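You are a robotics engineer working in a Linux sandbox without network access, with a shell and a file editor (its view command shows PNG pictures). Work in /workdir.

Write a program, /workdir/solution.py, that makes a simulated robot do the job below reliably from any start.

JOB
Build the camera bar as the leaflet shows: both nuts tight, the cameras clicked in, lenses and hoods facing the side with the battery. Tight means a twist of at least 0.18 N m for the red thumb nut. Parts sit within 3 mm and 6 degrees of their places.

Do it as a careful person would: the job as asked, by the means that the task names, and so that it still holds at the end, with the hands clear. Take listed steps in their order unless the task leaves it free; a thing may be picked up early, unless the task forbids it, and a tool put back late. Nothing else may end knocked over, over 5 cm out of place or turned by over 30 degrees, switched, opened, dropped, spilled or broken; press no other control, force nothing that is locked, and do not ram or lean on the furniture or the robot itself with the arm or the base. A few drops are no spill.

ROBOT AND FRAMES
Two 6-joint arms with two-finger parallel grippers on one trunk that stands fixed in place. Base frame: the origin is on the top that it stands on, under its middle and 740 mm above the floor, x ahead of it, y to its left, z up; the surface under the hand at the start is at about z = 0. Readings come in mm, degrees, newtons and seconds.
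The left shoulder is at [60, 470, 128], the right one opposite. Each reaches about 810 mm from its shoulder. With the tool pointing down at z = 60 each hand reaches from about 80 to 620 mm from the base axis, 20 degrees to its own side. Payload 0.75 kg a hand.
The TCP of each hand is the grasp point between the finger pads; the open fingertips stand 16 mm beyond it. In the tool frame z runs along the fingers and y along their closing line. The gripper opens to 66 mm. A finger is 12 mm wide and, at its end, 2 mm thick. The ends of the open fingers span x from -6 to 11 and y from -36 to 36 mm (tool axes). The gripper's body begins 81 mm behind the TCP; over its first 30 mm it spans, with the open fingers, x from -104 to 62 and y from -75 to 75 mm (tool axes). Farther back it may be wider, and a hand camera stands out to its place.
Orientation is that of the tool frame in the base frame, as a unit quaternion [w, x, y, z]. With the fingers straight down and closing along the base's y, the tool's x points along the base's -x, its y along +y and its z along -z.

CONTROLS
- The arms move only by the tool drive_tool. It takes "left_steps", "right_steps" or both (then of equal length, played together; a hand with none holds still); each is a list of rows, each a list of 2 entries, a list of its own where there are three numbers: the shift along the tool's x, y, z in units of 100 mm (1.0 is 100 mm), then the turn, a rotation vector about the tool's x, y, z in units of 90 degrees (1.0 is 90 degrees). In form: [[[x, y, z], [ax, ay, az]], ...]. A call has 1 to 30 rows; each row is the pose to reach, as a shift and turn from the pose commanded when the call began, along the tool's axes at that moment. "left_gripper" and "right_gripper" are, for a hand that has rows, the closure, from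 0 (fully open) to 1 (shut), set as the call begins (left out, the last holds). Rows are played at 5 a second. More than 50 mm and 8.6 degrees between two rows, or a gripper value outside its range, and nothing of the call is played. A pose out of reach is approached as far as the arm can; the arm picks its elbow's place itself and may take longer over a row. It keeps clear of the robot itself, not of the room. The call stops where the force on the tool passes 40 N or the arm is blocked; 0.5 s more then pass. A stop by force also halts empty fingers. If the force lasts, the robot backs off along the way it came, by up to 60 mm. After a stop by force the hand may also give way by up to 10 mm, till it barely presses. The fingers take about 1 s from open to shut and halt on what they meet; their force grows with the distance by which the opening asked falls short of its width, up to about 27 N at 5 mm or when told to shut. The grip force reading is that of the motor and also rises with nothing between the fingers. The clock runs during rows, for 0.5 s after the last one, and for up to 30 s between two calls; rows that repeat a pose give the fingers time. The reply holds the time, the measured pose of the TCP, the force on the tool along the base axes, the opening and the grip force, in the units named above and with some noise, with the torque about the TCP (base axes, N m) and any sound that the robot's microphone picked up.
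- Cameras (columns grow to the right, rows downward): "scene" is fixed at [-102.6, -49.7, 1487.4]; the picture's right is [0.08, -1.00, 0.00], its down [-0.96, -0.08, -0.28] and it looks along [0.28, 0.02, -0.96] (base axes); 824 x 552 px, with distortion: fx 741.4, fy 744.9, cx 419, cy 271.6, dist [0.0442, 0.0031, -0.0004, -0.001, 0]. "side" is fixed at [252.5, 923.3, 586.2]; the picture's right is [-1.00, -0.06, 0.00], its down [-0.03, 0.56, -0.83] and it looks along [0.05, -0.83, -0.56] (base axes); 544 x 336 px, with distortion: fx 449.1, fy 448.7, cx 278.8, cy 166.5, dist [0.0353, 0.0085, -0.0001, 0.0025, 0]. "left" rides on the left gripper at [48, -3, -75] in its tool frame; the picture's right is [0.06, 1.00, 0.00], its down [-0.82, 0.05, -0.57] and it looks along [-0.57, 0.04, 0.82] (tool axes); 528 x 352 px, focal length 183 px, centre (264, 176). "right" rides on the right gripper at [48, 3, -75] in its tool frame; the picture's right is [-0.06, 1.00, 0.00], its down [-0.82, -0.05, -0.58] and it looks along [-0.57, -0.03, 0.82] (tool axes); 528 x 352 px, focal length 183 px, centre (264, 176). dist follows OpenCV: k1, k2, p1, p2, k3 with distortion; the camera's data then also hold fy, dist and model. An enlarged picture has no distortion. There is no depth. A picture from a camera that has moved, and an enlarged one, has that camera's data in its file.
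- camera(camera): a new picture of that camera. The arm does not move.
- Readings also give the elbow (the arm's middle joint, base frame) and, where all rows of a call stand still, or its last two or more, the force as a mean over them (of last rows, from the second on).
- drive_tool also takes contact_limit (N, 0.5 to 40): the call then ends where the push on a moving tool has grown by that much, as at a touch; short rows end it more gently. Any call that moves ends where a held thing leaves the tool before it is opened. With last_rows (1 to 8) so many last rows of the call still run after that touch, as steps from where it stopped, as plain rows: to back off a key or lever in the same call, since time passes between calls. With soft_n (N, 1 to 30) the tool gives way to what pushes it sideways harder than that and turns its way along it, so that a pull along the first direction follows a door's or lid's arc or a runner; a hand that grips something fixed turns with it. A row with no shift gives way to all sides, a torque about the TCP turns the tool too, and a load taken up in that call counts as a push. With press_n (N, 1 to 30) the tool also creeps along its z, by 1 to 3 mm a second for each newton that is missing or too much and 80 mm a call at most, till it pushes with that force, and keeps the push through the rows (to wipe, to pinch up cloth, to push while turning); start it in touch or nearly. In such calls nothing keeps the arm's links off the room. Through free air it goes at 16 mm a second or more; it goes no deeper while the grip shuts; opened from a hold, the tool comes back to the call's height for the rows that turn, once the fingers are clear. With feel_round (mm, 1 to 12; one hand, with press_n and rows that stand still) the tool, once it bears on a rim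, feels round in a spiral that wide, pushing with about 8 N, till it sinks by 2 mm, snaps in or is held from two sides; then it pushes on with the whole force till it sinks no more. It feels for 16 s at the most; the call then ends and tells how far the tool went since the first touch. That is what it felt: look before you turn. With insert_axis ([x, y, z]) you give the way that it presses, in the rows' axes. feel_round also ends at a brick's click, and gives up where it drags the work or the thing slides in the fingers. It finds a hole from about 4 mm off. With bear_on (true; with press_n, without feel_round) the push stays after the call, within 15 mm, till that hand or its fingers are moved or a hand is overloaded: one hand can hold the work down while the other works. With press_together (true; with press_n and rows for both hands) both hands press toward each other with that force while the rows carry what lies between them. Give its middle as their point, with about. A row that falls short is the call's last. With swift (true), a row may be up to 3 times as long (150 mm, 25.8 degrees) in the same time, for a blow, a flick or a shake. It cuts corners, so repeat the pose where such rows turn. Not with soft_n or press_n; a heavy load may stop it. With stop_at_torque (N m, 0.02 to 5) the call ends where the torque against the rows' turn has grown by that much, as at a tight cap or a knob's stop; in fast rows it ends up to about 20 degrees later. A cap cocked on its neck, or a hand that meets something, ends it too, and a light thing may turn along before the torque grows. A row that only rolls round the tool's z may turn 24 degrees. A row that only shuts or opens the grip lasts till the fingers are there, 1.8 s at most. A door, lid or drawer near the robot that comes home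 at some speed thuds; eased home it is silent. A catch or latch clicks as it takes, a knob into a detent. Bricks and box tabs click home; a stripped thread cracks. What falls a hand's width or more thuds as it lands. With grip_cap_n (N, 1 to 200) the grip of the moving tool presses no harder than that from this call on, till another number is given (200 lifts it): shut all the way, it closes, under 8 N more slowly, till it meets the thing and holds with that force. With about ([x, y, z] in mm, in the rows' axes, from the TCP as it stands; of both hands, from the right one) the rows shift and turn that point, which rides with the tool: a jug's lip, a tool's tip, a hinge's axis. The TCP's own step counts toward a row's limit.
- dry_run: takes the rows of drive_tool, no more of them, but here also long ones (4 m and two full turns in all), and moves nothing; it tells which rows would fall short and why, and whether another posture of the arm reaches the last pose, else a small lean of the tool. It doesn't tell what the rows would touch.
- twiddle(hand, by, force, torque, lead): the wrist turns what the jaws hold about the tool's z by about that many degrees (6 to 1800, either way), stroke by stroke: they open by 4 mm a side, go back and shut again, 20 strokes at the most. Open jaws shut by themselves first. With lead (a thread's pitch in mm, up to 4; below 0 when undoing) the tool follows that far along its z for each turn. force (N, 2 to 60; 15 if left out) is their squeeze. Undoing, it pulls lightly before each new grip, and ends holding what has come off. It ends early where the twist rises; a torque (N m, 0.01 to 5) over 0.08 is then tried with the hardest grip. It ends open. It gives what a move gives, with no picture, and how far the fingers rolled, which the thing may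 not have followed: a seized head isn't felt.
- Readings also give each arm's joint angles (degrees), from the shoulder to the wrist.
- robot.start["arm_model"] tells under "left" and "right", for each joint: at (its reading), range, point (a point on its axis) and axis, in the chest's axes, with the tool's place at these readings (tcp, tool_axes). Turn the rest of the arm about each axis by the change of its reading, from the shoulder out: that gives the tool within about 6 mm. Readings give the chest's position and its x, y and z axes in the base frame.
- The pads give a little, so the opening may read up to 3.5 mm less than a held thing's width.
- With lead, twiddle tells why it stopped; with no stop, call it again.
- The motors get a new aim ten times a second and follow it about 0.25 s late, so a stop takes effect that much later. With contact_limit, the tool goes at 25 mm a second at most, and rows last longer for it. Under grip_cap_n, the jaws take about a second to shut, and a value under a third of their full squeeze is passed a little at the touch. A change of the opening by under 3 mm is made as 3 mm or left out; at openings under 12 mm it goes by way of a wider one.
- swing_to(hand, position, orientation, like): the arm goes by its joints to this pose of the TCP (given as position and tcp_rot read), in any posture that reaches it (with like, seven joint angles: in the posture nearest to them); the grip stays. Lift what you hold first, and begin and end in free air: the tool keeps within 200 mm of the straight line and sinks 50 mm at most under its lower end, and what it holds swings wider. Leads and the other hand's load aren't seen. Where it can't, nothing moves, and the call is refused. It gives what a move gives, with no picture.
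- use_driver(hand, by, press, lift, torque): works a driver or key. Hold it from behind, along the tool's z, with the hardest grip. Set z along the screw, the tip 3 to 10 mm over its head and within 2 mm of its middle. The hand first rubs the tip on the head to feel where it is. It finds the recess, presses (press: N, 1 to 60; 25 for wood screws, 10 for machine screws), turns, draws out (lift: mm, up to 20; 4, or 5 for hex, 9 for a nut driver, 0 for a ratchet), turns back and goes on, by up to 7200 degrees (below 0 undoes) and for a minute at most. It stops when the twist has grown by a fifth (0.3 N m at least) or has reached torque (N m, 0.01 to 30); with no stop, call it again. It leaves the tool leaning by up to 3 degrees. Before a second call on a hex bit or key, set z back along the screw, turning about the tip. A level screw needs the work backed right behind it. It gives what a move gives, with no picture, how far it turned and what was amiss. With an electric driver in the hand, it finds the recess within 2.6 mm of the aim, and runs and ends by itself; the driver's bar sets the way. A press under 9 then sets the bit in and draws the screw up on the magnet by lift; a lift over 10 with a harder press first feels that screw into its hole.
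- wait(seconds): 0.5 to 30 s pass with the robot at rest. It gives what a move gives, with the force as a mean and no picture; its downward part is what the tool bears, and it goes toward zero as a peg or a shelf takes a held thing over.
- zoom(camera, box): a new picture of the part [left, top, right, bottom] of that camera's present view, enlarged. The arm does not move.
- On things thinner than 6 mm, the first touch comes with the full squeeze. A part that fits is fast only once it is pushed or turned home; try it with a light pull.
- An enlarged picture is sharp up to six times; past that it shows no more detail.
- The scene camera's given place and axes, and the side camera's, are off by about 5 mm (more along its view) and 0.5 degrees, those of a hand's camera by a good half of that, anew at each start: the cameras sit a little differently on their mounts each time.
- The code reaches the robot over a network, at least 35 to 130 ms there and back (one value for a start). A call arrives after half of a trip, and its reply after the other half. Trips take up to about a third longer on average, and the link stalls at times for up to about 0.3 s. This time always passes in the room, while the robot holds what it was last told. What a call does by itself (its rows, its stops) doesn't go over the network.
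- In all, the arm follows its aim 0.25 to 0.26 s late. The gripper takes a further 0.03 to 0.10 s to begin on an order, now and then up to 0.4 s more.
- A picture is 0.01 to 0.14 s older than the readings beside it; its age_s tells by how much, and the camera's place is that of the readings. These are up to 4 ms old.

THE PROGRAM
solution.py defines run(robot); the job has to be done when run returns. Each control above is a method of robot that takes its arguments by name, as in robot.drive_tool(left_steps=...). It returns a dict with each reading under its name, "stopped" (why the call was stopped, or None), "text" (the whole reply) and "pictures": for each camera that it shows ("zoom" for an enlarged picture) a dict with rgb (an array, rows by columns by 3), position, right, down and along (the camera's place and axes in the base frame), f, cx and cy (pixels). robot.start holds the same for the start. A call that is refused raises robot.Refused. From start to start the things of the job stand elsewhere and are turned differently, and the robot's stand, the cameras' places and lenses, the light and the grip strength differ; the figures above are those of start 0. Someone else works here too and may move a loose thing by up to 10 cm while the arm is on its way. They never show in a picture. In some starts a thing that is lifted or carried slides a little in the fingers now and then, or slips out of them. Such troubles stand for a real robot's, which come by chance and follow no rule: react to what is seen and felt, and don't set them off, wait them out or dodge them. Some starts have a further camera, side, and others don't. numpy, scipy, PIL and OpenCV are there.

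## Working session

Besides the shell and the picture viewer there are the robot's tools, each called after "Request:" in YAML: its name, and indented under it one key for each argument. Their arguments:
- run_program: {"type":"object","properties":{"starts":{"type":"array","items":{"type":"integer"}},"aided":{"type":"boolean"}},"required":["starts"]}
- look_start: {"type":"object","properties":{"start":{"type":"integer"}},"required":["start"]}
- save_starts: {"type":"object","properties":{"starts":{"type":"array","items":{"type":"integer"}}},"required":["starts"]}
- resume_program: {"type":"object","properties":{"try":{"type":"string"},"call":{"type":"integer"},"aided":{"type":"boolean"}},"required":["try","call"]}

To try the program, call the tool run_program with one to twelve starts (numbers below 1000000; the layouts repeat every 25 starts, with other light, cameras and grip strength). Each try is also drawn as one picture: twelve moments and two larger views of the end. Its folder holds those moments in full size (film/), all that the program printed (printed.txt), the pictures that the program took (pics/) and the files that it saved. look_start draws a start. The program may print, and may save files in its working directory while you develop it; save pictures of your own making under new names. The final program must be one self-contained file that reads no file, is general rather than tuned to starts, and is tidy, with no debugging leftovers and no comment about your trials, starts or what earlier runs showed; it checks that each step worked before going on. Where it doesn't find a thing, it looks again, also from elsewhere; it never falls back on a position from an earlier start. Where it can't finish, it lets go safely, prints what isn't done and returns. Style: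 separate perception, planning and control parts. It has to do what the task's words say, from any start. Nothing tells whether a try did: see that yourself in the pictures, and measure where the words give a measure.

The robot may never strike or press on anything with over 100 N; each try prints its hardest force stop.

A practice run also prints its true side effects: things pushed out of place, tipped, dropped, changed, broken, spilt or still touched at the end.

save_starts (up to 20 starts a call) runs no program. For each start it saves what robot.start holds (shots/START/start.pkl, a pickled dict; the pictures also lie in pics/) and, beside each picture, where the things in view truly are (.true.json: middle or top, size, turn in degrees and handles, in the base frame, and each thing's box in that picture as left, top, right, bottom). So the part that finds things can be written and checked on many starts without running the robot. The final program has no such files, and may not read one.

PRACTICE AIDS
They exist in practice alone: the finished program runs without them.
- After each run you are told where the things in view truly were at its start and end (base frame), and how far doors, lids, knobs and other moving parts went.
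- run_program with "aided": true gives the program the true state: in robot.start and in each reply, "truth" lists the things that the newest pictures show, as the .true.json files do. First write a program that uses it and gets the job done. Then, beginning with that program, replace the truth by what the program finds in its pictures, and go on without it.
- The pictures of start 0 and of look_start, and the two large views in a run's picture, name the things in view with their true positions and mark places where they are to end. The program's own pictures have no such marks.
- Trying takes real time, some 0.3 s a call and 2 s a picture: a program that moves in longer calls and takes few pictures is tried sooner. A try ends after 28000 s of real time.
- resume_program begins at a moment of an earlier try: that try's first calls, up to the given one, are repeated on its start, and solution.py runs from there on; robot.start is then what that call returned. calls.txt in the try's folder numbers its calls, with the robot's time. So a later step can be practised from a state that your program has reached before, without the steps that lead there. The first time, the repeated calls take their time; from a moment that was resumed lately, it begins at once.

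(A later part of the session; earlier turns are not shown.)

```bash
cd /workdir; cat src/c_vision.py src/d_calibration.py
```

```text
# ======================================================================================
# PERCEPTION: pictures and the edges in them
# ======================================================================================

class View:
    """One picture without distortion, with the camera's pose as it is read and as it is believed."""

    def __init__(self, picture):
        rgb = np.ascontiguousarray(picture["rgb"])
        self.focal = np.array([picture["f"], picture.get("fy", picture["f"])], float)
        self.centre = np.array([picture["cx"], picture["cy"]], float) - 0.5
        if np.any(picture.get("dist", 0)):
            matrix = np.array([[self.focal[0], 0, self.centre[0]], [0, self.focal[1], self.centre[1]], [0, 0, 1]])
            rgb = cv2.undistort(rgb, matrix, np.array(picture["dist"], float))
        self.image = cv2.GaussianBlur(rgb.astype(np.float32), (0, 0), 0.6)
        self.size = np.array(rgb.shape[1::-1])
        axes = np.column_stack([picture["right"], picture["down"], picture["along"]])
        self.read = frame(Rotation.from_matrix(axes).as_matrix(), picture["position"])
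        self.pose, self.blockers, self.camera, self.joints = self.read, [], None, None

    def around(self, point, radius, pixel):
        """The part of the picture within a radius of a point, scaled so that a pixel is that many mm there."""
        middle, depth = self.project(point)
        scale = min(depth / self.focal[0] / pixel, 1.5)
        part, half = copy.copy(self), int(radius * self.focal[0] * scale / depth)
        low = np.maximum(middle * scale - half, 0).round()
        part.size = np.maximum(np.minimum(middle * scale + half, self.size * scale) - low, 8).astype(int)
        part.focal, part.centre = self.focal * scale, self.centre * scale - low
        matrix = np.column_stack([np.eye(2) * scale, -low])
        part.image = cv2.warpAffine(self.image, matrix, tuple(part.size), borderMode=cv2.BORDER_REPLICATE)
        return part

    def silhouette(self, shape, pose, grow=0):
        """The mask of the pixels that a shape covers, grown or shrunk by some pixels."""
        mask = np.zeros(self.size[::-1], np.uint8)
        for corners in shape.corners:
            pixels, depth = self.project(apply(pose, corners))
            if depth.min() > 5:
                cv2.fillConvexPoly(mask, cv2.convexHull(np.clip(pixels, -2e4, 2e4).round().astype(np.int32)), 1)
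        disc = cv2.getStructuringElement(cv2.MORPH_ELLIPSE, (2 * abs(grow) + 1,) * 2)
        return (cv2.dilate if grow > 0 else cv2.erode)(mask, disc) > 0

    def project(self, points):
        local = apply(inverse(self.pose), points)
        depth = np.maximum(local[..., 2:], 1e-3)
        return local[..., :2] / depth * self.focal + self.centre, local[..., 2]

    def inside(self, pixels, margin=0):
        return np.all((pixels >= margin) & (pixels <= self.size - 1 - margin), axis=-1)

    def rays(self, pixels):
        flat = (np.asarray(pixels, float) - self.centre) / self.focal
        return np.concatenate([flat, np.ones_like(flat[..., :1])], axis=-1) @ self.pose[:3, :3].T

    def on_level(self, pixels, z):
        """Where the pixels' rays meet the level z."""
        rays, eye = self.rays(pixels), self.pose[:3, 3]
        return eye + rays * ((z - eye[2]) / rays[..., 2:])

    def hidden(self, points, others):
        """Which points are behind one of the (shape, pose) pairs or behind the view's own blockers."""
        hidden = np.zeros(len(points), bool)
        for shape, pose in itertools.chain(others, self.blockers):
            back = inverse(pose)
            hidden |= shape.hides(apply(back, self.pose[:3, 3]), apply(back, points))
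        return hidden

    def sample(self, pixels, image=None):
        pixels = np.asarray(pixels, np.float32)
        flat = pixels.reshape(-1, 2)
        padded = np.resize(flat, ((len(flat) // 1024 + 1) * 1024, 2)).reshape(-1, 1024, 2)
        image = self.image if image is None else image
        values = cv2.remap(image, padded, None, cv2.INTER_LINEAR, borderMode=cv2.BORDER_REPLICATE)
        return values.reshape((-1,) + image.shape[2:])[:len(flat)].reshape(pixels.shape[:-1] + image.shape[2:])


class Contour:
    """Short pieces of the edges that a view shows of a shape at a pose."""

    def __init__(self, view, shape, pose, others=(), spacing=11.0):
        table = shape.edges
        ends = [view.project(apply(pose, table[:, k:k + 3])) for k in (0, 3)]
        near = np.maximum(np.minimum(ends[0][1], ends[1][1]), 25.0)
        length = np.linalg.norm(table[:, 3:6] - table[:, :3], axis=1)
        span = np.minimum(np.linalg.norm(ends[1][0] - ends[0][0], axis=1), 2 * length * view.focal[0] / near)
        counts = np.clip(np.round(span / spacing), 1, 80).astype(int)
        index = np.repeat(np.arange(len(table)), counts)
        share = (np.concatenate([np.arange(n) for n in counts]) + 0.5) / counts[index]
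        self.index, self.share = index, share
        eye = apply(inverse(pose), view.pose[:3, 3])
        points, outward, weight = self.locate(table, eye)
        step = (table[index, 3:6] - table[index, :3]) / counts[index, None] * 0.4
        pixels, depth = view.project(apply(pose, points))
        keep = (weight > 0) & (depth > 20) & view.inside(pixels, 3)
        for offset in (-1, 1):
            probe = (points + 0.35 * outward + offset * step)[keep]
            keep[keep] = ~(shape.hides(eye, probe) | view.hidden(apply(pose, probe), others))
        half = (view.project(apply(pose, points + step))[0] - view.project(apply(pose, points - step))[0]) / 2
        size = np.linalg.norm(half, axis=1)
        keep &= size > 0.3
        self.index, self.share, self.points = index[keep], share[keep], points[keep]
        self.pixels, self.half = pixels[keep], half[keep]
        self.normal = unit(self.half[:, ::-1] * (1, -1))
        self.weight = weight[keep] * np.minimum(size[keep] / (0.4 * spacing), 1.0)
        self.offsets = self.strengths = None

    def locate(self, table, eye):
        """The pieces' middles as the eye sees them, the way out of the shape there, and their weights."""
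        row = table[self.index]
        along = unit(row[:, 3:6] - row[:, :3])
        axis = row[:, :3] + self.share[:, None] * (row[:, 3:6] - row[:, :3])
        n1, n2, radius = row[:, 6:9], row[:, 9:12], row[:, 12]
        sight = eye - axis
        rod = ~n1.any(axis=1)
        seen1, seen2 = (n1 * sight).sum(1) > radius, (n2 * sight).sum(1) > radius
        across = sight - along * (sight * along).sum(1, keepdims=True)
        side = unit(np.cross(along, across))
        side *= np.where(rod, np.where(np.arange(len(row)) % 2, 1, -1), np.sign((side * (n1 + n2)).sum(1)))[:, None]
        lean = np.clip(radius / np.maximum(np.linalg.norm(across, axis=1), 1e-6), 0, 0.9)[:, None]
        tangent = side * np.sqrt(1 - lean ** 2) + unit(across) * lean
        crease = (seen1 & seen2) | ((radius == 0) & ~rod)
        outward = np.where(crease[:, None], unit(n1 + n2), tangent)
        weight = row[:, 13] * (rod | seen1 | seen2) / np.where(crease, 1 + radius ** 2, 1)
        return axis + radius[:, None] * outward, outward, weight

    def search(self, view, reach, keep=3):
        """Finds the few strongest steps of colour across each piece, within reach pixels."""
        steps = np.arange(-reach - 1.5, reach + 1.6, 0.75)
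        lines = self.pixels[:, None] + np.linspace(-1, 1, 5)[:, None] * self.half[:, None]
        profile = view.sample(lines[:, :, None] + steps[:, None] * self.normal[:, None, None]).mean(axis=1)
        change = profile[:, 2:] - profile[:, :-2]
        grey = change.mean(axis=2, keepdims=True)
        slope = np.sqrt(grey[..., 0] ** 2 + 1.5 * ((change - grey) ** 2).sum(axis=2))
        before, here, after = slope[:, :-2], slope[:, 1:-1], slope[:, 2:]
        where = steps[2:-2] + 0.75 * 0.5 * (before - after) / np.minimum(before - 2 * here + after, -1e-6)
        contrast = here / (np.sqrt(profile[:, 2:-2].mean(axis=2) + 10.0) * 0.9)
        strength = np.where((here > before) & (here >= after), contrast ** 2 / (1 + contrast ** 2), 0.0)
        best = np.argsort(-strength, axis=1)[:, :keep]
        self.strengths = np.take_along_axis(strength, best, 1)
        self.offsets = np.where(self.strengths > 0, np.take_along_axis(where, best, 1), 1e3)
        return self

    def match(self, view, pose, blur):
        """How far each piece lies from its step in pixels, and how sure that match is (0 to 1)."""
        moved = ((view.project(apply(pose, self.points))[0] - self.pixels) * self.normal).sum(1)
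        apart = self.offsets - moved[:, None]
        odds = self.strengths * np.exp(-0.5 * (apart / blur) ** 2)
        total = odds.sum(1)
        return (odds * apart).sum(1) / (total + 1e-12), total / (total + 0.12)

    def rows(self, view, pose, pivot):
        """How the pieces move across their edges, in pixels, with a twist of the shape about the pivot."""
        world = apply(pose, self.points)
        local = apply(inverse(view.pose), world)
        scaled = self.normal * view.focal / local[:, 2:]
        gradient = np.column_stack([scaled, -(scaled * local[:, :2]).sum(1) / local[:, 2]]) @ view.pose[:3, :3].T
        return np.hstack([gradient, np.radians(np.cross(world - pivot, gradient))])


class EdgeMap:
    """How strong an edge of each of eight directions is near each pixel of an image."""

    def __init__(self, image, slack):
        image = cv2.GaussianBlur(image, (0, 0), 0.3 + 0.15 * slack)
        grey = image.mean(axis=2, keepdims=True)
        channels = np.concatenate([grey, 1.2 * (image - grey)], axis=2)
        scale = (1.0 + 0.15 * slack) / (np.sqrt(grey + 10.0) * 0.9 * 8 / 1.5)
        gx, gy = (cv2.Sobel(channels, cv2.CV_32F, *order) * scale for order in ((1, 0), (0, 1)))
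        xx, xy, yy = (cv2.GaussianBlur((a * b).sum(axis=2), (0, 0), 0.8) for a, b in ((gx, gx), (gx, gy), (gy, gy)))
        disc = cv2.getStructuringElement(cv2.MORPH_ELLIPSE, (2 * int(slack) + 1,) * 2)
        layers = []
        for angle in np.arange(8) * np.pi / 8:
            c, s = np.cos(angle), np.sin(angle)
            across, along = c * c * xx + 2 * c * s * xy + s * s * yy, s * s * xx - 2 * c * s * xy + c * c * yy
            energy = np.maximum(across - 4 * along, 0)
            layer = cv2.GaussianBlur(cv2.dilate(energy / (0.6 + energy), disc), (0, 0), 0.3 + 0.4 * slack)
            layers.append(layer - 0.5 * cv2.blur(layer, (8 * int(slack) + 9,) * 2))
        self.layers = np.pad(np.stack(layers).astype(np.float32), ((0, 0), (1, 1), (1, 1)))

    def score(self, pixels, normals, weights):
        """The mean response of pieces at pixels (placings, pieces, 2) with these normals and weights."""
        layer = np.round(np.arctan2(normals[..., 1], normals[..., 0]) * 8 / np.pi).astype(int) % 8
        u = np.clip(np.round(pixels[..., 0]).astype(int) + 1, 0, self.layers.shape[2] - 1)
        v = np.clip(np.round(pixels[..., 1]).astype(int) + 1, 0, self.layers.shape[1] - 1)
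        return self.layers[layer, v, u] @ weights / weights.sum()


def likely_poses(view, shape, pose, covariance, others=(), count=6, slack=3):
    """Tries many poses drawn from the covariance of a twist and returns the few that suit the edges best."""
    contour = Contour(view, shape, pose, others)
    if len(contour.points) < 5:
        return [pose]
    random = np.random.default_rng(0)
    chosen = random.permutation(len(contour.points))[:140]
    values, vectors = np.linalg.eigh(covariance)
    draws = random.standard_normal((12000, 6)) * 1.3
    twists = draws @ (vectors * np.sqrt(np.maximum(values, 0))).T
    spins = Rotation.from_rotvec(twists[:, 3:], degrees=True).as_matrix()
    world = (contour.points[chosen] @ pose[:3, :3].T) @ spins.transpose(0, 2, 1) + (pose[:3, 3] + twists[:, :3])[:, None]
    pixels = view.project(world)[0]
    scores = EdgeMap(view.image, slack).score(pixels, contour.normal[chosen], contour.weight[chosen])
    found = []
    for k in np.argsort(-scores)[:400]:
        if all(np.abs(pixels[k] - pixels[j]).mean() > 0.7 * slack for j in found):
            found.append(k)
            if len(found) == count:
                break
    return [nudged(pose, twists[k]) for k in found]


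class Fit:
    """The pose near a guess at which a shape's edges lie best on those in some views.

    score is the share of the edges that is found, seen their length in pieces, and information the
    inverse covariance of the pose's twist from the pictures alone.
    """

    def __init__(self, views, shape, guess, doubt, others=(), reaches=(6, 4, 3, 2), start=None):
        self.pose, prior = guess if start is None else start, np.linalg.inv(doubt)
        for reach in reaches:
            contours = [(view, Contour(view, shape, self.pose, others).search(view, reach)) for view in views]
            for blur in reach * np.array([0.6, 0.45, 0.35, 0.3]):
                self.information, pull = np.eye(6) * 1e-6, -prior @ twist_between(guess, self.pose)
                for view, contour in contours:
                    apart, sure = contour.match(view, self.pose, blur)
                    rows = contour.rows(view, self.pose, self.pose[:3, 3])
                    weighted = rows.T * (sure * contour.weight / blur ** 2)
                    self.information, pull = self.information + weighted @ rows, pull + weighted @ apart
                self.pose = nudged(self.pose, np.linalg.solve(self.information + prior, pull))
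        self.seen = sum(contour.weight.sum() for _, contour in contours)
        self.score = sum(c.match(view, self.pose, 0.7)[1] @ c.weight for view, c in contours) / (self.seen + 2.0)
        self.doubt = np.linalg.inv(self.information + prior)

    @classmethod
    def anywhere(cls, view, shape, guess, doubt, others=(), count=6):
        """The best fit within the whole of the doubt, which may be many pixels wide."""
        starts = [guess] + likely_poses(view, shape, guess, doubt, others, count)
        return max((cls([view], shape, guess, doubt, others, (5, 3, 2), start) for start in starts),
                   key=lambda fit: fit.score)

# ======================================================================================
# PERCEPTION: where the hands and the cameras truly are
# ======================================================================================

class Calibration:
    """Estimates the joints' offsets and the cameras' mounts from sightings of the foot."""

    SLICES = {"left": slice(0, 12), "right": slice(12, 24), "scene": slice(24, 30), "foot": slice(30, 33)}
    ARM_SPREAD = [1.5, 0.5, 0.5, 2.5, 2.5, 3.5, 3.5, 3.5, 4.0, 0.25, 0.25, 0.25]
    SPREAD = np.array(ARM_SPREAD * 2 + [5.0, 5.0, 10.0, 0.5, 0.5, 0.5] + [30.0, 30.0, 5.0])
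    JITTER = np.diag([0.25, 0.25, 0.4, 0.08, 0.08, 0.06]) ** 2

    def __init__(self, kinematics):
        self.kinematics = kinematics
        self.values, self.covariance = np.zeros(len(self.SPREAD)), np.diag(self.SPREAD ** 2)
        self.foot_guess, self.sightings = np.eye(4), []

    def offsets(self, hand):
        return self.values[self.SLICES[hand]][:6]

    def correction(self, hand, joints, values=None):
        """What turns a pose on the hand as it is read into the true one."""
        offsets = (self.values if values is None else values)[self.SLICES[hand]][:6]
        true, read = self.kinematics[hand].forward([joints + offsets, joints])
        return true @ inverse(read)

    def camera(self, view, values=None):
        own = (self.values if values is None else values)[self.SLICES[view.camera]]
        if view.camera == "scene":
            return nudged(view.read, own)
        return self.correction(view.camera, view.joints, values) @ view.read @ nudged(np.eye(4), own[6:])

    def foot(self, values=None):
        x, y, yaw = (self.values if values is None else values)[self.SLICES["foot"]]
        return nudged(self.foot_guess, np.array([x, y, 0, 0, 0, yaw]))

    def _seen(self, view, values):
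        return view.read @ inverse(self.camera(view, values)) @ self.foot(values)

    def _jacobian(self, view):
        here = self._seen(view, self.values)
        jacobian = np.zeros((6, len(self.values)))
        for k in itertools.chain(*(range(s.start, s.stop) for s in (self.SLICES[view.camera], self.SLICES["foot"]))):
            moved = self.values.copy()
            moved[k] += 0.01
            jacobian[:, k] = twist_between(here, self._seen(view, moved)) / 0.01
        return here, jacobian

    def foot_doubt(self, view):
        """The covariance of the twist by which the foot may seem to be off in this view."""
        jacobian = self._jacobian(view)[1]
        return jacobian @ self.covariance @ jacobian.T + 4 * self.JITTER

    def add(self, view, foot, information):
        """Takes in the pose at which the view shows the foot, with the information matrix of its twist."""
        weight = np.linalg.inv(np.linalg.inv(information) + self.JITTER)
        self.sightings.append((view, view.read @ inverse(view.pose) @ foot, weight))
        for _ in range(4):
            normal, pull = np.diag(self.SPREAD ** -2), -self.values / self.SPREAD ** 2
            for seen_in, seen, weight in self.sightings:
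                expected, jacobian = self._jacobian(seen_in)
                miss = twist_between(expected, seen)
                trust = weight / (1 + miss @ weight @ miss / 40)
                normal, pull = normal + jacobian.T @ trust @ jacobian, pull + jacobian.T @ trust @ miss
            self.covariance = np.linalg.inv(normal)
            self.values = self.values + self.covariance @ pull
```

```bash
cd /workdir; cat src/e_survey.py src/f_world.py src/k_arm.py
```

```text
# ======================================================================================
# PERCEPTION: finding things anywhere on the table
# ======================================================================================

def joined(tiles):
    """One picture from enlarged pictures of a camera that has not moved."""
    focal = tiles[0]["f"]
    corners = np.array([(np.array([(0, 0), tile["rgb"].shape[1::-1]]) - (tile["cx"], tile["cy"])) * focal / tile["f"]
                        for tile in tiles])
    low = corners[:, 0].min(axis=0)
    size = tuple(np.ceil(corners[:, 1].max(axis=0) - low).astype(int))
    total = np.zeros(size[::-1] + (4,), np.float32)
    for tile, corner in zip(tiles, corners[:, 0]):
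        scale = focal / tile["f"]
        ramp = np.minimum.outer(*(np.minimum(np.arange(n), np.arange(n)[::-1]) for n in tile["rgb"].shape[:2]))
        layers = (np.dstack([tile["rgb"], np.ones(ramp.shape)]) * ramp[..., None]).astype(np.float32)
        total += cv2.warpAffine(layers, np.column_stack([np.eye(2) * scale, corner - low + (scale - 1) / 2]), size)
    return dict(tiles[0], rgb=total[..., :3] / np.maximum(total[..., 3:], 1e-6), cx=-low[0], cy=-low[1])


def table_grid(step, z=0.0):
    """Points all over the table's top, or over it."""
    x, y = np.meshgrid(np.arange(-30, 730, step), np.arange(-660, 660, step), indexing="ij")
    return np.dstack([x, y, np.full(x.shape, z)])


def tints(image):
    """Redness, blueness and lightness on a logarithmic scale."""
    red, green, blue = np.moveaxis(np.log(image + 4.0), -1, 0)
    return np.stack([red - green, blue - green, (red + green + blue) / 3], axis=-1)


class Plan:
    """What a view shows on one level, as if seen from straight above."""

    def __init__(self, view, step, z):
        self.points = table_grid(step, z)
        self.pixels, depth = view.project(self.points)
        self.known = view.inside(self.pixels) & (depth > 0)
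        self.image = view.sample(self.pixels, cv2.GaussianBlur(view.image, (0, 0), 0.3 * step))


class Survey:
    """Finds things in one view by their outlines and colours; the wooden top tells what is grey in its light."""

    WOOD, DAYLIGHT = np.array([0.15, -0.44, 0.0]), np.array([-0.6, 0.8])
    ABOVE = View({"rgb": np.zeros((400, 400, 3)), "f": 1e4, "cx": 200, "cy": 200,
                  "right": X, "down": -Y, "along": -Z, "position": (0, 0, 1e4)})
    # Redness, blueness, their spread, and by how much the thing is at least lighter than what is round it.
    COLOURS = {"grey": (0.0, 0.0, 0.13, -9), "dark": (0.0, 0.02, 0.13, -9), "white": (0.0, 0.0, 0.11, 0.35),
               "metal": (0.0, 0.03, 0.11, 0.3), "cork": (0.1, -0.17, 0.13, -9), "orange": (0.52, -0.68, 0.24, -9),
               "red": (0.75, -0.1, 0.36, -9), "blue": (-0.52, 0.6, 0.36, -9), "green": (-0.48, -0.22, 0.27, -9)}

    def __init__(self, view, level_at):
        self.view, self.level_at = copy.copy(view), level_at
        self.free = np.ones(view.size[::-1], np.float32)
        for shape, pose in view.blockers:
            self.free[view.silhouette(shape, pose, 2)] = 0
        plan = Plan(view, 10.0, 0.0)
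        top = tints(plan.image[plan.known])
        top = top[top[:, 2] > 3.0]
        self.grey = np.median(top[top[:, 1] < np.percentile(top[:, 1], 35)], axis=0) - self.WOOD

    def take(self, kind, pose):
        """Leaves what this thing covers out of further searches."""
        if kind is not TRAY:
            self.view.blockers = self.view.blockers + [(kind.shape, pose)]
            self.free[self.view.silhouette(kind.shape, pose, 2)] = 0

    def likeness(self, image, kind):
        """How well each pixel has a kind's hue, and its lightness."""
        red, blue, spread, _ = self.COLOURS[kind.colour]
        tint = tints(image) - self.grey
        off = tint[..., :2] - (red, blue)
        if red == 0:
            off -= np.clip(off @ self.DAYLIGHT, 0, 0.2)[..., None] * self.DAYLIGHT
        hue = np.exp(-0.5 * (off ** 2).sum(axis=-1) / spread ** 2)
        return hue.astype(np.float32), tint[..., 2].astype(np.float32)

    def candidates(self, kind, rest, count):
        """The poses at which the top of a kind that lies in some way suits the view best."""
        lying = kind.rests[rest]
        size = np.abs(lying[:3, :3]) @ kind.size
        outline = Contour(self.ABOVE, kind.shape, lying, spacing=np.clip(size[:2].max() / 10, 4, 14))
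        points = apply(lying, outline.points)
        step, height = 2.0 if size.max() < 150 else 3.5, np.median(points[:, 2])
        plan = Plan(self.view, step, height + 2)
        layers = np.pad(EdgeMap(plan.image, 1).layers[:, 1:-1, 1:-1], ((0, 0), (70, 70), (70, 70)))
        hue, light = self.likeness(plan.image, kind)
        colour = 0.8 * hue + np.float32({"white": 0.25, "metal": 0.25, "dark": -0.1}.get(kind.colour, 0)) * light
        rows, columns = hue.shape
        offsets = np.indices((2 * int(np.hypot(*size[:2]) / 2 / step) + 9,) * 2).transpose(1, 2, 0)
        offsets = (offsets - offsets.mean()) * step
        best, best_yaw = np.full(hue.shape, -1.0), np.zeros(hue.shape)
        period = 360 if kind is FOOT else 90 if abs(size[0] - size[1]) < 1 else 180
        for yaw in np.arange(0, period, np.clip(600 / size[:2].max(), 3, 15)):
            spin = turn(2, yaw)[:2, :2]
            normals = (outline.normal * (1, -1)) @ spin.T
            directions = np.round(np.arctan2(normals[:, 0], normals[:, 1]) * 8 / np.pi).astype(int) % 8
            total = np.zeros(hue.shape, np.float32)
            for (row, column), layer, weight in zip((points[:, :2] @ spin.T / step).round().astype(int) + 70,
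                                                    directions, outline.weight / outline.weight.sum()):
                total += np.float32(weight) * layers[layer, row:row + rows, column:column + columns]
            outside = (np.abs(offsets @ spin) - size[:2] / 2).max(axis=-1)
            within, ring = outside < -1, (outside > 1) & (outside < 4 * step)
            kernel = (within / within.sum() - ring / ring.sum()).astype(np.float32)
            total += cv2.filter2D(colour, -1, kernel)
            best_yaw[total > best] = yaw
            best = np.maximum(best, total)
        best = np.where(plan.known, (best + 0.3 * cv2.blur(hue, (9, 9))) * self.view.sample(plan.pixels, self.free), 0)
        found = []
        while len(found) < count and best.max() > 0.35:
            row, column = np.unravel_index(best.argmax(), best.shape)
            level = self.level_at(plan.points[row, column]) if kind in PARTS else 0.0
            x, y, _ = self.view.on_level(plan.pixels[row, column], level + height)
            found.append(kind.resting(rest, x, y, level, best_yaw[row, column]))
            cv2.circle(best, (int(column), int(row)), int(0.6 * size[:2].min() / step) + 5, 0.0, -1)
        return found

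    def examine(self, kind, pose):
        """A mark for a kind near a pose, and the pose that earns it."""
        scale = np.linalg.norm(kind.size)
        view = self.view.around(apply(pose, kind.middle), 0.6 * scale + 30, 0.45 + scale / 400)
        fit = Fit([view], kind.shape, pose, np.diag([6, 6, 0.2, 0.05, 0.05, 6]) ** 2, reaches=(7, 4, 2.5))
        free = self.view.sample(self.view.project(view.on_level(np.indices(view.size).T, 0.0))[0], self.free) > 0.9
        body = kind.shape if kind is not UPRIGHT else Shape().block((-10, -10, 99), (10, 10, 100))
        whole = view.silhouette(body, fit.pose, -1)
        ring = view.silhouette(body, fit.pose, 9) & ~view.silhouette(body, fit.pose, 2) & free
        if (whole & free).sum() <= 0.4 * whole.sum() or not ring.any():
            return 0.0, pose
        hue, light = self.likeness(view.image, kind)
        stands_out = np.median(light[whole & free]) - np.median(light[ring]) - self.COLOURS[kind.colour][3]
        hue, hue_around = hue[whole & free].mean(), hue[ring].mean()
        mark = fit.score * min(hue / 0.45, 1) * np.clip(1 + 1.5 * stands_out, 0, 1) + 0.3 * (hue - hue_around)
        return mark + (0.2 if kind in (NUT, TRAY) else 0.12 if kind is UPRIGHT else 0.0), fit.pose

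    def find(self, kind, count, rests):
        """The poses of up to count things of a kind that lie in one of these ways."""
        marked = []
        for rest in rests:
            for pose in self.candidates(kind, rest, count + 5):
                middle = apply(pose, kind.middle)
                turned = shift(*middle) @ turn(2, 180) @ shift(*-middle) @ pose
                marked += [self.examine(kind, guess) for guess in ([pose] if len(kind.symmetries) > 1 else [pose, turned])]
        self.marked = sorted(marked, key=lambda entry: -entry[0])
        found = []
        for mark, pose in self.marked:
            if mark > 0.76 and len(found) < count and all(
                    kind.boxes.at(pose).clearance(kind.boxes.at(other)) > -3 for other in found):
                found.append(pose)
                self.take(kind, pose)
        return found

    def leaflet(self):
        """The pose of the leaflet, which leans back and faces the robot, or None."""
        view = self.view.around(np.array([560.0, 0, 100]), 520, 2.8)
        fit = Fit.anywhere(view, LEAFLET.shape, shift(500), np.diag([50, 70, 4, 0.3, 0.5, 2]) ** 2, count=8)
        if fit.score < 0.55:
            return None
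        self.take(LEAFLET, fit.pose)
        return fit.pose


# ======================================================================================
# PLANNING: what stands where
# ======================================================================================

class Thing:
    """A thing on the table; votes tell how well each of its kind's lookalikes suits what has been seen."""

    def __init__(self, kind, pose):
        self.kind, self.pose = kind, pose
        self.votes = np.zeros(len(kind.lookalikes))

    @property
    def middle(self):
        return apply(self.pose, self.kind.middle)

    @property
    def options(self):
        """The lookalikes that it may still be."""
        return [k for k, votes in enumerate(self.votes) if votes > self.votes.max() - 1.0]

    def take_as(self, option):
        """Takes it to be turned as one of its lookalikes."""
        alikes = self.kind.lookalikes
        self.pose = self.pose @ alikes[option]
        self.votes = np.array([self.votes[np.argmin([np.abs(alikes[option] @ a - b).max() for b in alikes])] for a in alikes])


class World:
    """The things that have been found, the build's steps, and the room that the robot must keep out of."""

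    TABLE = Boxes.between(((-400, -900, -100), (1100, 900, 0)))
    MAST = Boxes.between(((-52, -52, 0), (52, 52, 45)), ((-300, -32, 0), (32, 32, 900)))

    def __init__(self, kinematics):
        self.kinematics, self.things, self.steps, self.side = kinematics, [], leaflet_steps(), 610.0

    def of(self, *kinds):
        return [thing for thing in self.things if thing.kind in kinds]

    def add(self, kind, pose):
        """Notes a thing; as it stands on the table, the room beside the table begins only beyond it."""
        self.things.append(Thing(kind, pose))
        self.side = max(self.side, -self.things[-1].middle[1] + 55)
        return self.things[-1]

    @property
    def foot(self):
        return self.of(FOOT)[0]

    @property
    def built(self):
        return [self.foot] + [step.thing for step in self.steps if step.thing]

    def loose(self, kind):
        return [thing for thing in self.of(kind) if thing not in self.built]

    def move_build(self, foot):
        """Moves the foot to a pose, with all that is built on it."""
        change = foot @ inverse(self.foot.pose)
        for thing in self.built:
            thing.pose = change @ thing.pose

    def place_of(self, step):
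        """Where a step's part goes, given how the parts that carry it sit."""
        nominal = self.foot.pose @ step.place
        places = [c.kind.alike(c.thing.pose, self.foot.pose @ c.place) @ inverse(c.place) @ step.place for c in step.carriers]
        if step.kind is RAIL:
            a, b = (apply(c.thing.pose, (0, 0, 126)) for c in step.carriers)
            return shift(*(a + b) / 2 - 26 * Z) @ turn(2, np.degrees(np.arctan2(*(b - a)[1::-1])))
        if step.kind is NUT:
            return frame(nominal[:3, :3], places[0][:3, 3])
        return places[0] if places else nominal

    def level_at(self, point):
        on_tray = any((np.abs(apply(inverse(tray.pose), point)[:2]) < (138, 143)).all() for tray in self.of(TRAY))
        return TRAY_FLOOR if on_tray else 0.0

    def shapes(self, *without):
        return [(thing.kind.shape, thing.pose) for thing in self.things if thing not in without]

    def obstacles(self, *without):
        wall = Boxes.between(((-400, -self.side - 200, 0), (1100, -self.side, 1200)), ((780, -900, 0), (1100, 900, 1200)))
        return Boxes.join(self.TABLE, self.MAST, wall,
                          *(thing.kind.boxes.at(thing.pose) for thing in self.things if thing not in without))

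# ======================================================================================
# CONTROL: the robot and its arms
# ======================================================================================

class Link:
    """Calls the robot and keeps its latest readings."""

    def __init__(self, robot):
        self.robot, self.reading = robot, robot.start

    def call(self, control, **arguments):
        reply = getattr(self.robot, control)(**arguments)
        if "left_position" in reply:
            self.reading = reply
        return reply


class Arm:
    """Moves one arm to true poses, allowing for its joints' offsets and for their friction."""

    OPEN = 66.0
    FRICTION = np.array([0.15, 0.85, 0.45, 0.1, 0.25, 0.25])
    STILL = np.array([0.015, 0.03, 0.03, 0.06, 0.06, 0.1])

    def __init__(self, hand, link, calibration):
        self.hand, self.link, self.calibration = hand, link, calibration
        self.kinematics = calibration.kinematics[hand]
        self.mount = inverse(self.read_pose) @ View(link.reading["pictures"][hand]).read
        self.aim = self.read_pose
        self.lag = np.array([-self.FRICTION, self.FRICTION])

    def value(self, name):
        return self.link.reading[f"{self.hand}_{name}"]

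    @property
    def read_pose(self):
        return frame(Rotation.from_quat(np.roll(self.value("tcp_rot"), -1)).as_matrix(), self.value("position"))

    @property
    def read_joints(self):
        rounded, fine = self.kinematics.joints(self.link.reading), self.kinematics.solve(self.read_pose)
        return fine if np.abs(fine - rounded).max() < 1.0 else rounded

    @property
    def joints(self):
        return self.read_joints + self.calibration.offsets(self.hand)

    @property
    def pose(self):
        return self.calibration.correction(self.hand, self.read_joints) @ self.read_pose

    @property
    def force(self):
        return np.array(self.value("wrist_force"))

    def play(self, poses, opening=None, **options):
        """Commands these poses, as they would be read, one to a row; tells why it stopped, if it did."""
        if opening is not None:
            options[self.hand + "_gripper"] = float(np.clip(1 - opening / self.OPEN, 0, 1))
        for first in range(0, len(poses), 24):
            batch = poses[first:first + 24]
            steps = [inverse(self.aim) @ pose for pose in batch]
            rows = [[(step[:3, 3] / 100).tolist(), (rotation_vector(step) / 90).tolist()] for step in steps]
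            reply = self.link.call("drive_tool", **{self.hand + "_steps": rows}, **options)
            self.aim = self.read_pose if reply["stopped"] else batch[-1]
            if reply["stopped"]:
                return reply["stopped"]
        return None

    def rows(self, aims, pace, rest=1):
        """Poses through the aims for the joints, at most pace mm apart, with a gentle start and end."""
        aims = np.vstack([self.kinematics.solve(self.aim), aims])
        fine = np.vstack([np.linspace(a, b, 20, endpoint=False) for a, b in zip(aims, aims[1:])] + [aims[-1:]])
        poses = self.kinematics.forward(fine)
        shifts = np.linalg.norm(np.diff(poses[:, :3, 3], axis=0), axis=1)
        turns = Rotation.from_matrix(poses[1:, :3, :3] @ poses[:-1, :3, :3].transpose(0, 2, 1)).magnitude()
        length = np.r_[0, np.cumsum(np.maximum(shifts / pace, np.degrees(turns) / min(7.5, pace / 4)) + 1e-9)]
        count = int(np.ceil(length[-1]))
        strides = np.minimum(1, 0.4 * np.minimum(np.arange(count + 2) + 1, np.arange(count + 2)[::-1] + 1))
        marks = np.cumsum(strides) / strides.sum() * length[-1] if count > 1 else length[-1:]
        joints = np.column_stack([np.interp(marks, length, column) for column in fine.T])
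        return list(self.kinematics.forward(joints[list(range(len(joints))) + [-1] * rest]))

    def follow(self, path, pace=36.0, opening=None, **options):
        """Goes through true joint angles, with each joint's aim set ahead by its friction."""
        path = np.vstack([self.joints, path]) - self.calibration.offsets(self.hand)
        before, aims = path[0], [self.kinematics.solve(self.aim)]
        for a, b in zip(path, path[1:]):
            lag = np.where(b > a, self.lag[1], self.lag[0])
            moving = np.abs(b - a) > self.STILL
            aims += [np.where(moving, a + lag, aims[-1]), np.where(moving, b + lag, aims[-1])]
        stopped = self.play(self.rows(aims[1:], pace, rest=2), opening, **options)
        if not stopped:
            self.learn_lag(before if len(path) == 2 else path[-2], path[-1])
        return stopped

    def learn_lag(self, before, goal):
        """Notes how far behind its aim each joint has come to rest after its last move."""
        joints = self.read_joints
        lag = self.kinematics.solve(self.aim) - joints
        for k in np.flatnonzero(np.abs(goal - before) > self.STILL):
            way = int(goal[k] > before[k])
            change = np.clip(lag[k] - self.lag[way, k], -1.0, 1.0)
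            self.lag[way, k] += 0.8 * change
            if abs(goal[k] - before[k]) > 5:
                self.lag[1 - way, k] = self.lag[way, k] + (2 - 4 * way) * self.FRICTION[k]

    def line(self, target, pace=12.0, **options):
        """Goes straight to a true pose."""
        start = self.pose
        twist = twist_between(start, target)
        count = int(max(np.linalg.norm(twist[:3]) / 15, np.linalg.norm(twist[3:]) / 5)) + 1
        poses = np.array([nudged(start, twist * (k + 1) / count) for k in range(count)])
        return self.follow(self.kinematics.solve(poses), pace, **options)

    def settle(self, target, point=(0.0, 0.0, 0.0), across=0.35, along=1.0, axis=Z, tries=7):
        """Corrects the hand till its point is at the target's, within these limits across and along the axis."""
        for _ in range(tries):
            miss = apply(target, point) - apply(self.pose, point)
            if (abs(miss @ axis) < along and np.linalg.norm(np.cross(miss, axis)) < across
                    and gap_between(target, self.pose)[1] < across + 0.1):
                return True
            if self.line(target):
                break
        return False

    def grip(self, opening, force=200.0):
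        """Opens or shuts the fingers where they are, and tells their opening."""
        self.play([self.aim] * 4, opening, grip_cap_n=force)
        return self.value("width")

    def swing(self, joints):
        """Goes by the joints to true joint angles; the aim is exactly known afterwards."""
        pose = self.kinematics.forward(joints - self.calibration.offsets(self.hand))
        quaternion = np.roll(Rotation.from_matrix(pose[:3, :3]).as_quat(), 1)
        reply = self.link.call("swing_to", hand=self.hand, position=pose[:3, 3].tolist(), orientation=quaternion.tolist())
        self.aim = self.read_pose if reply["stopped"] else pose
        return reply["stopped"]
```

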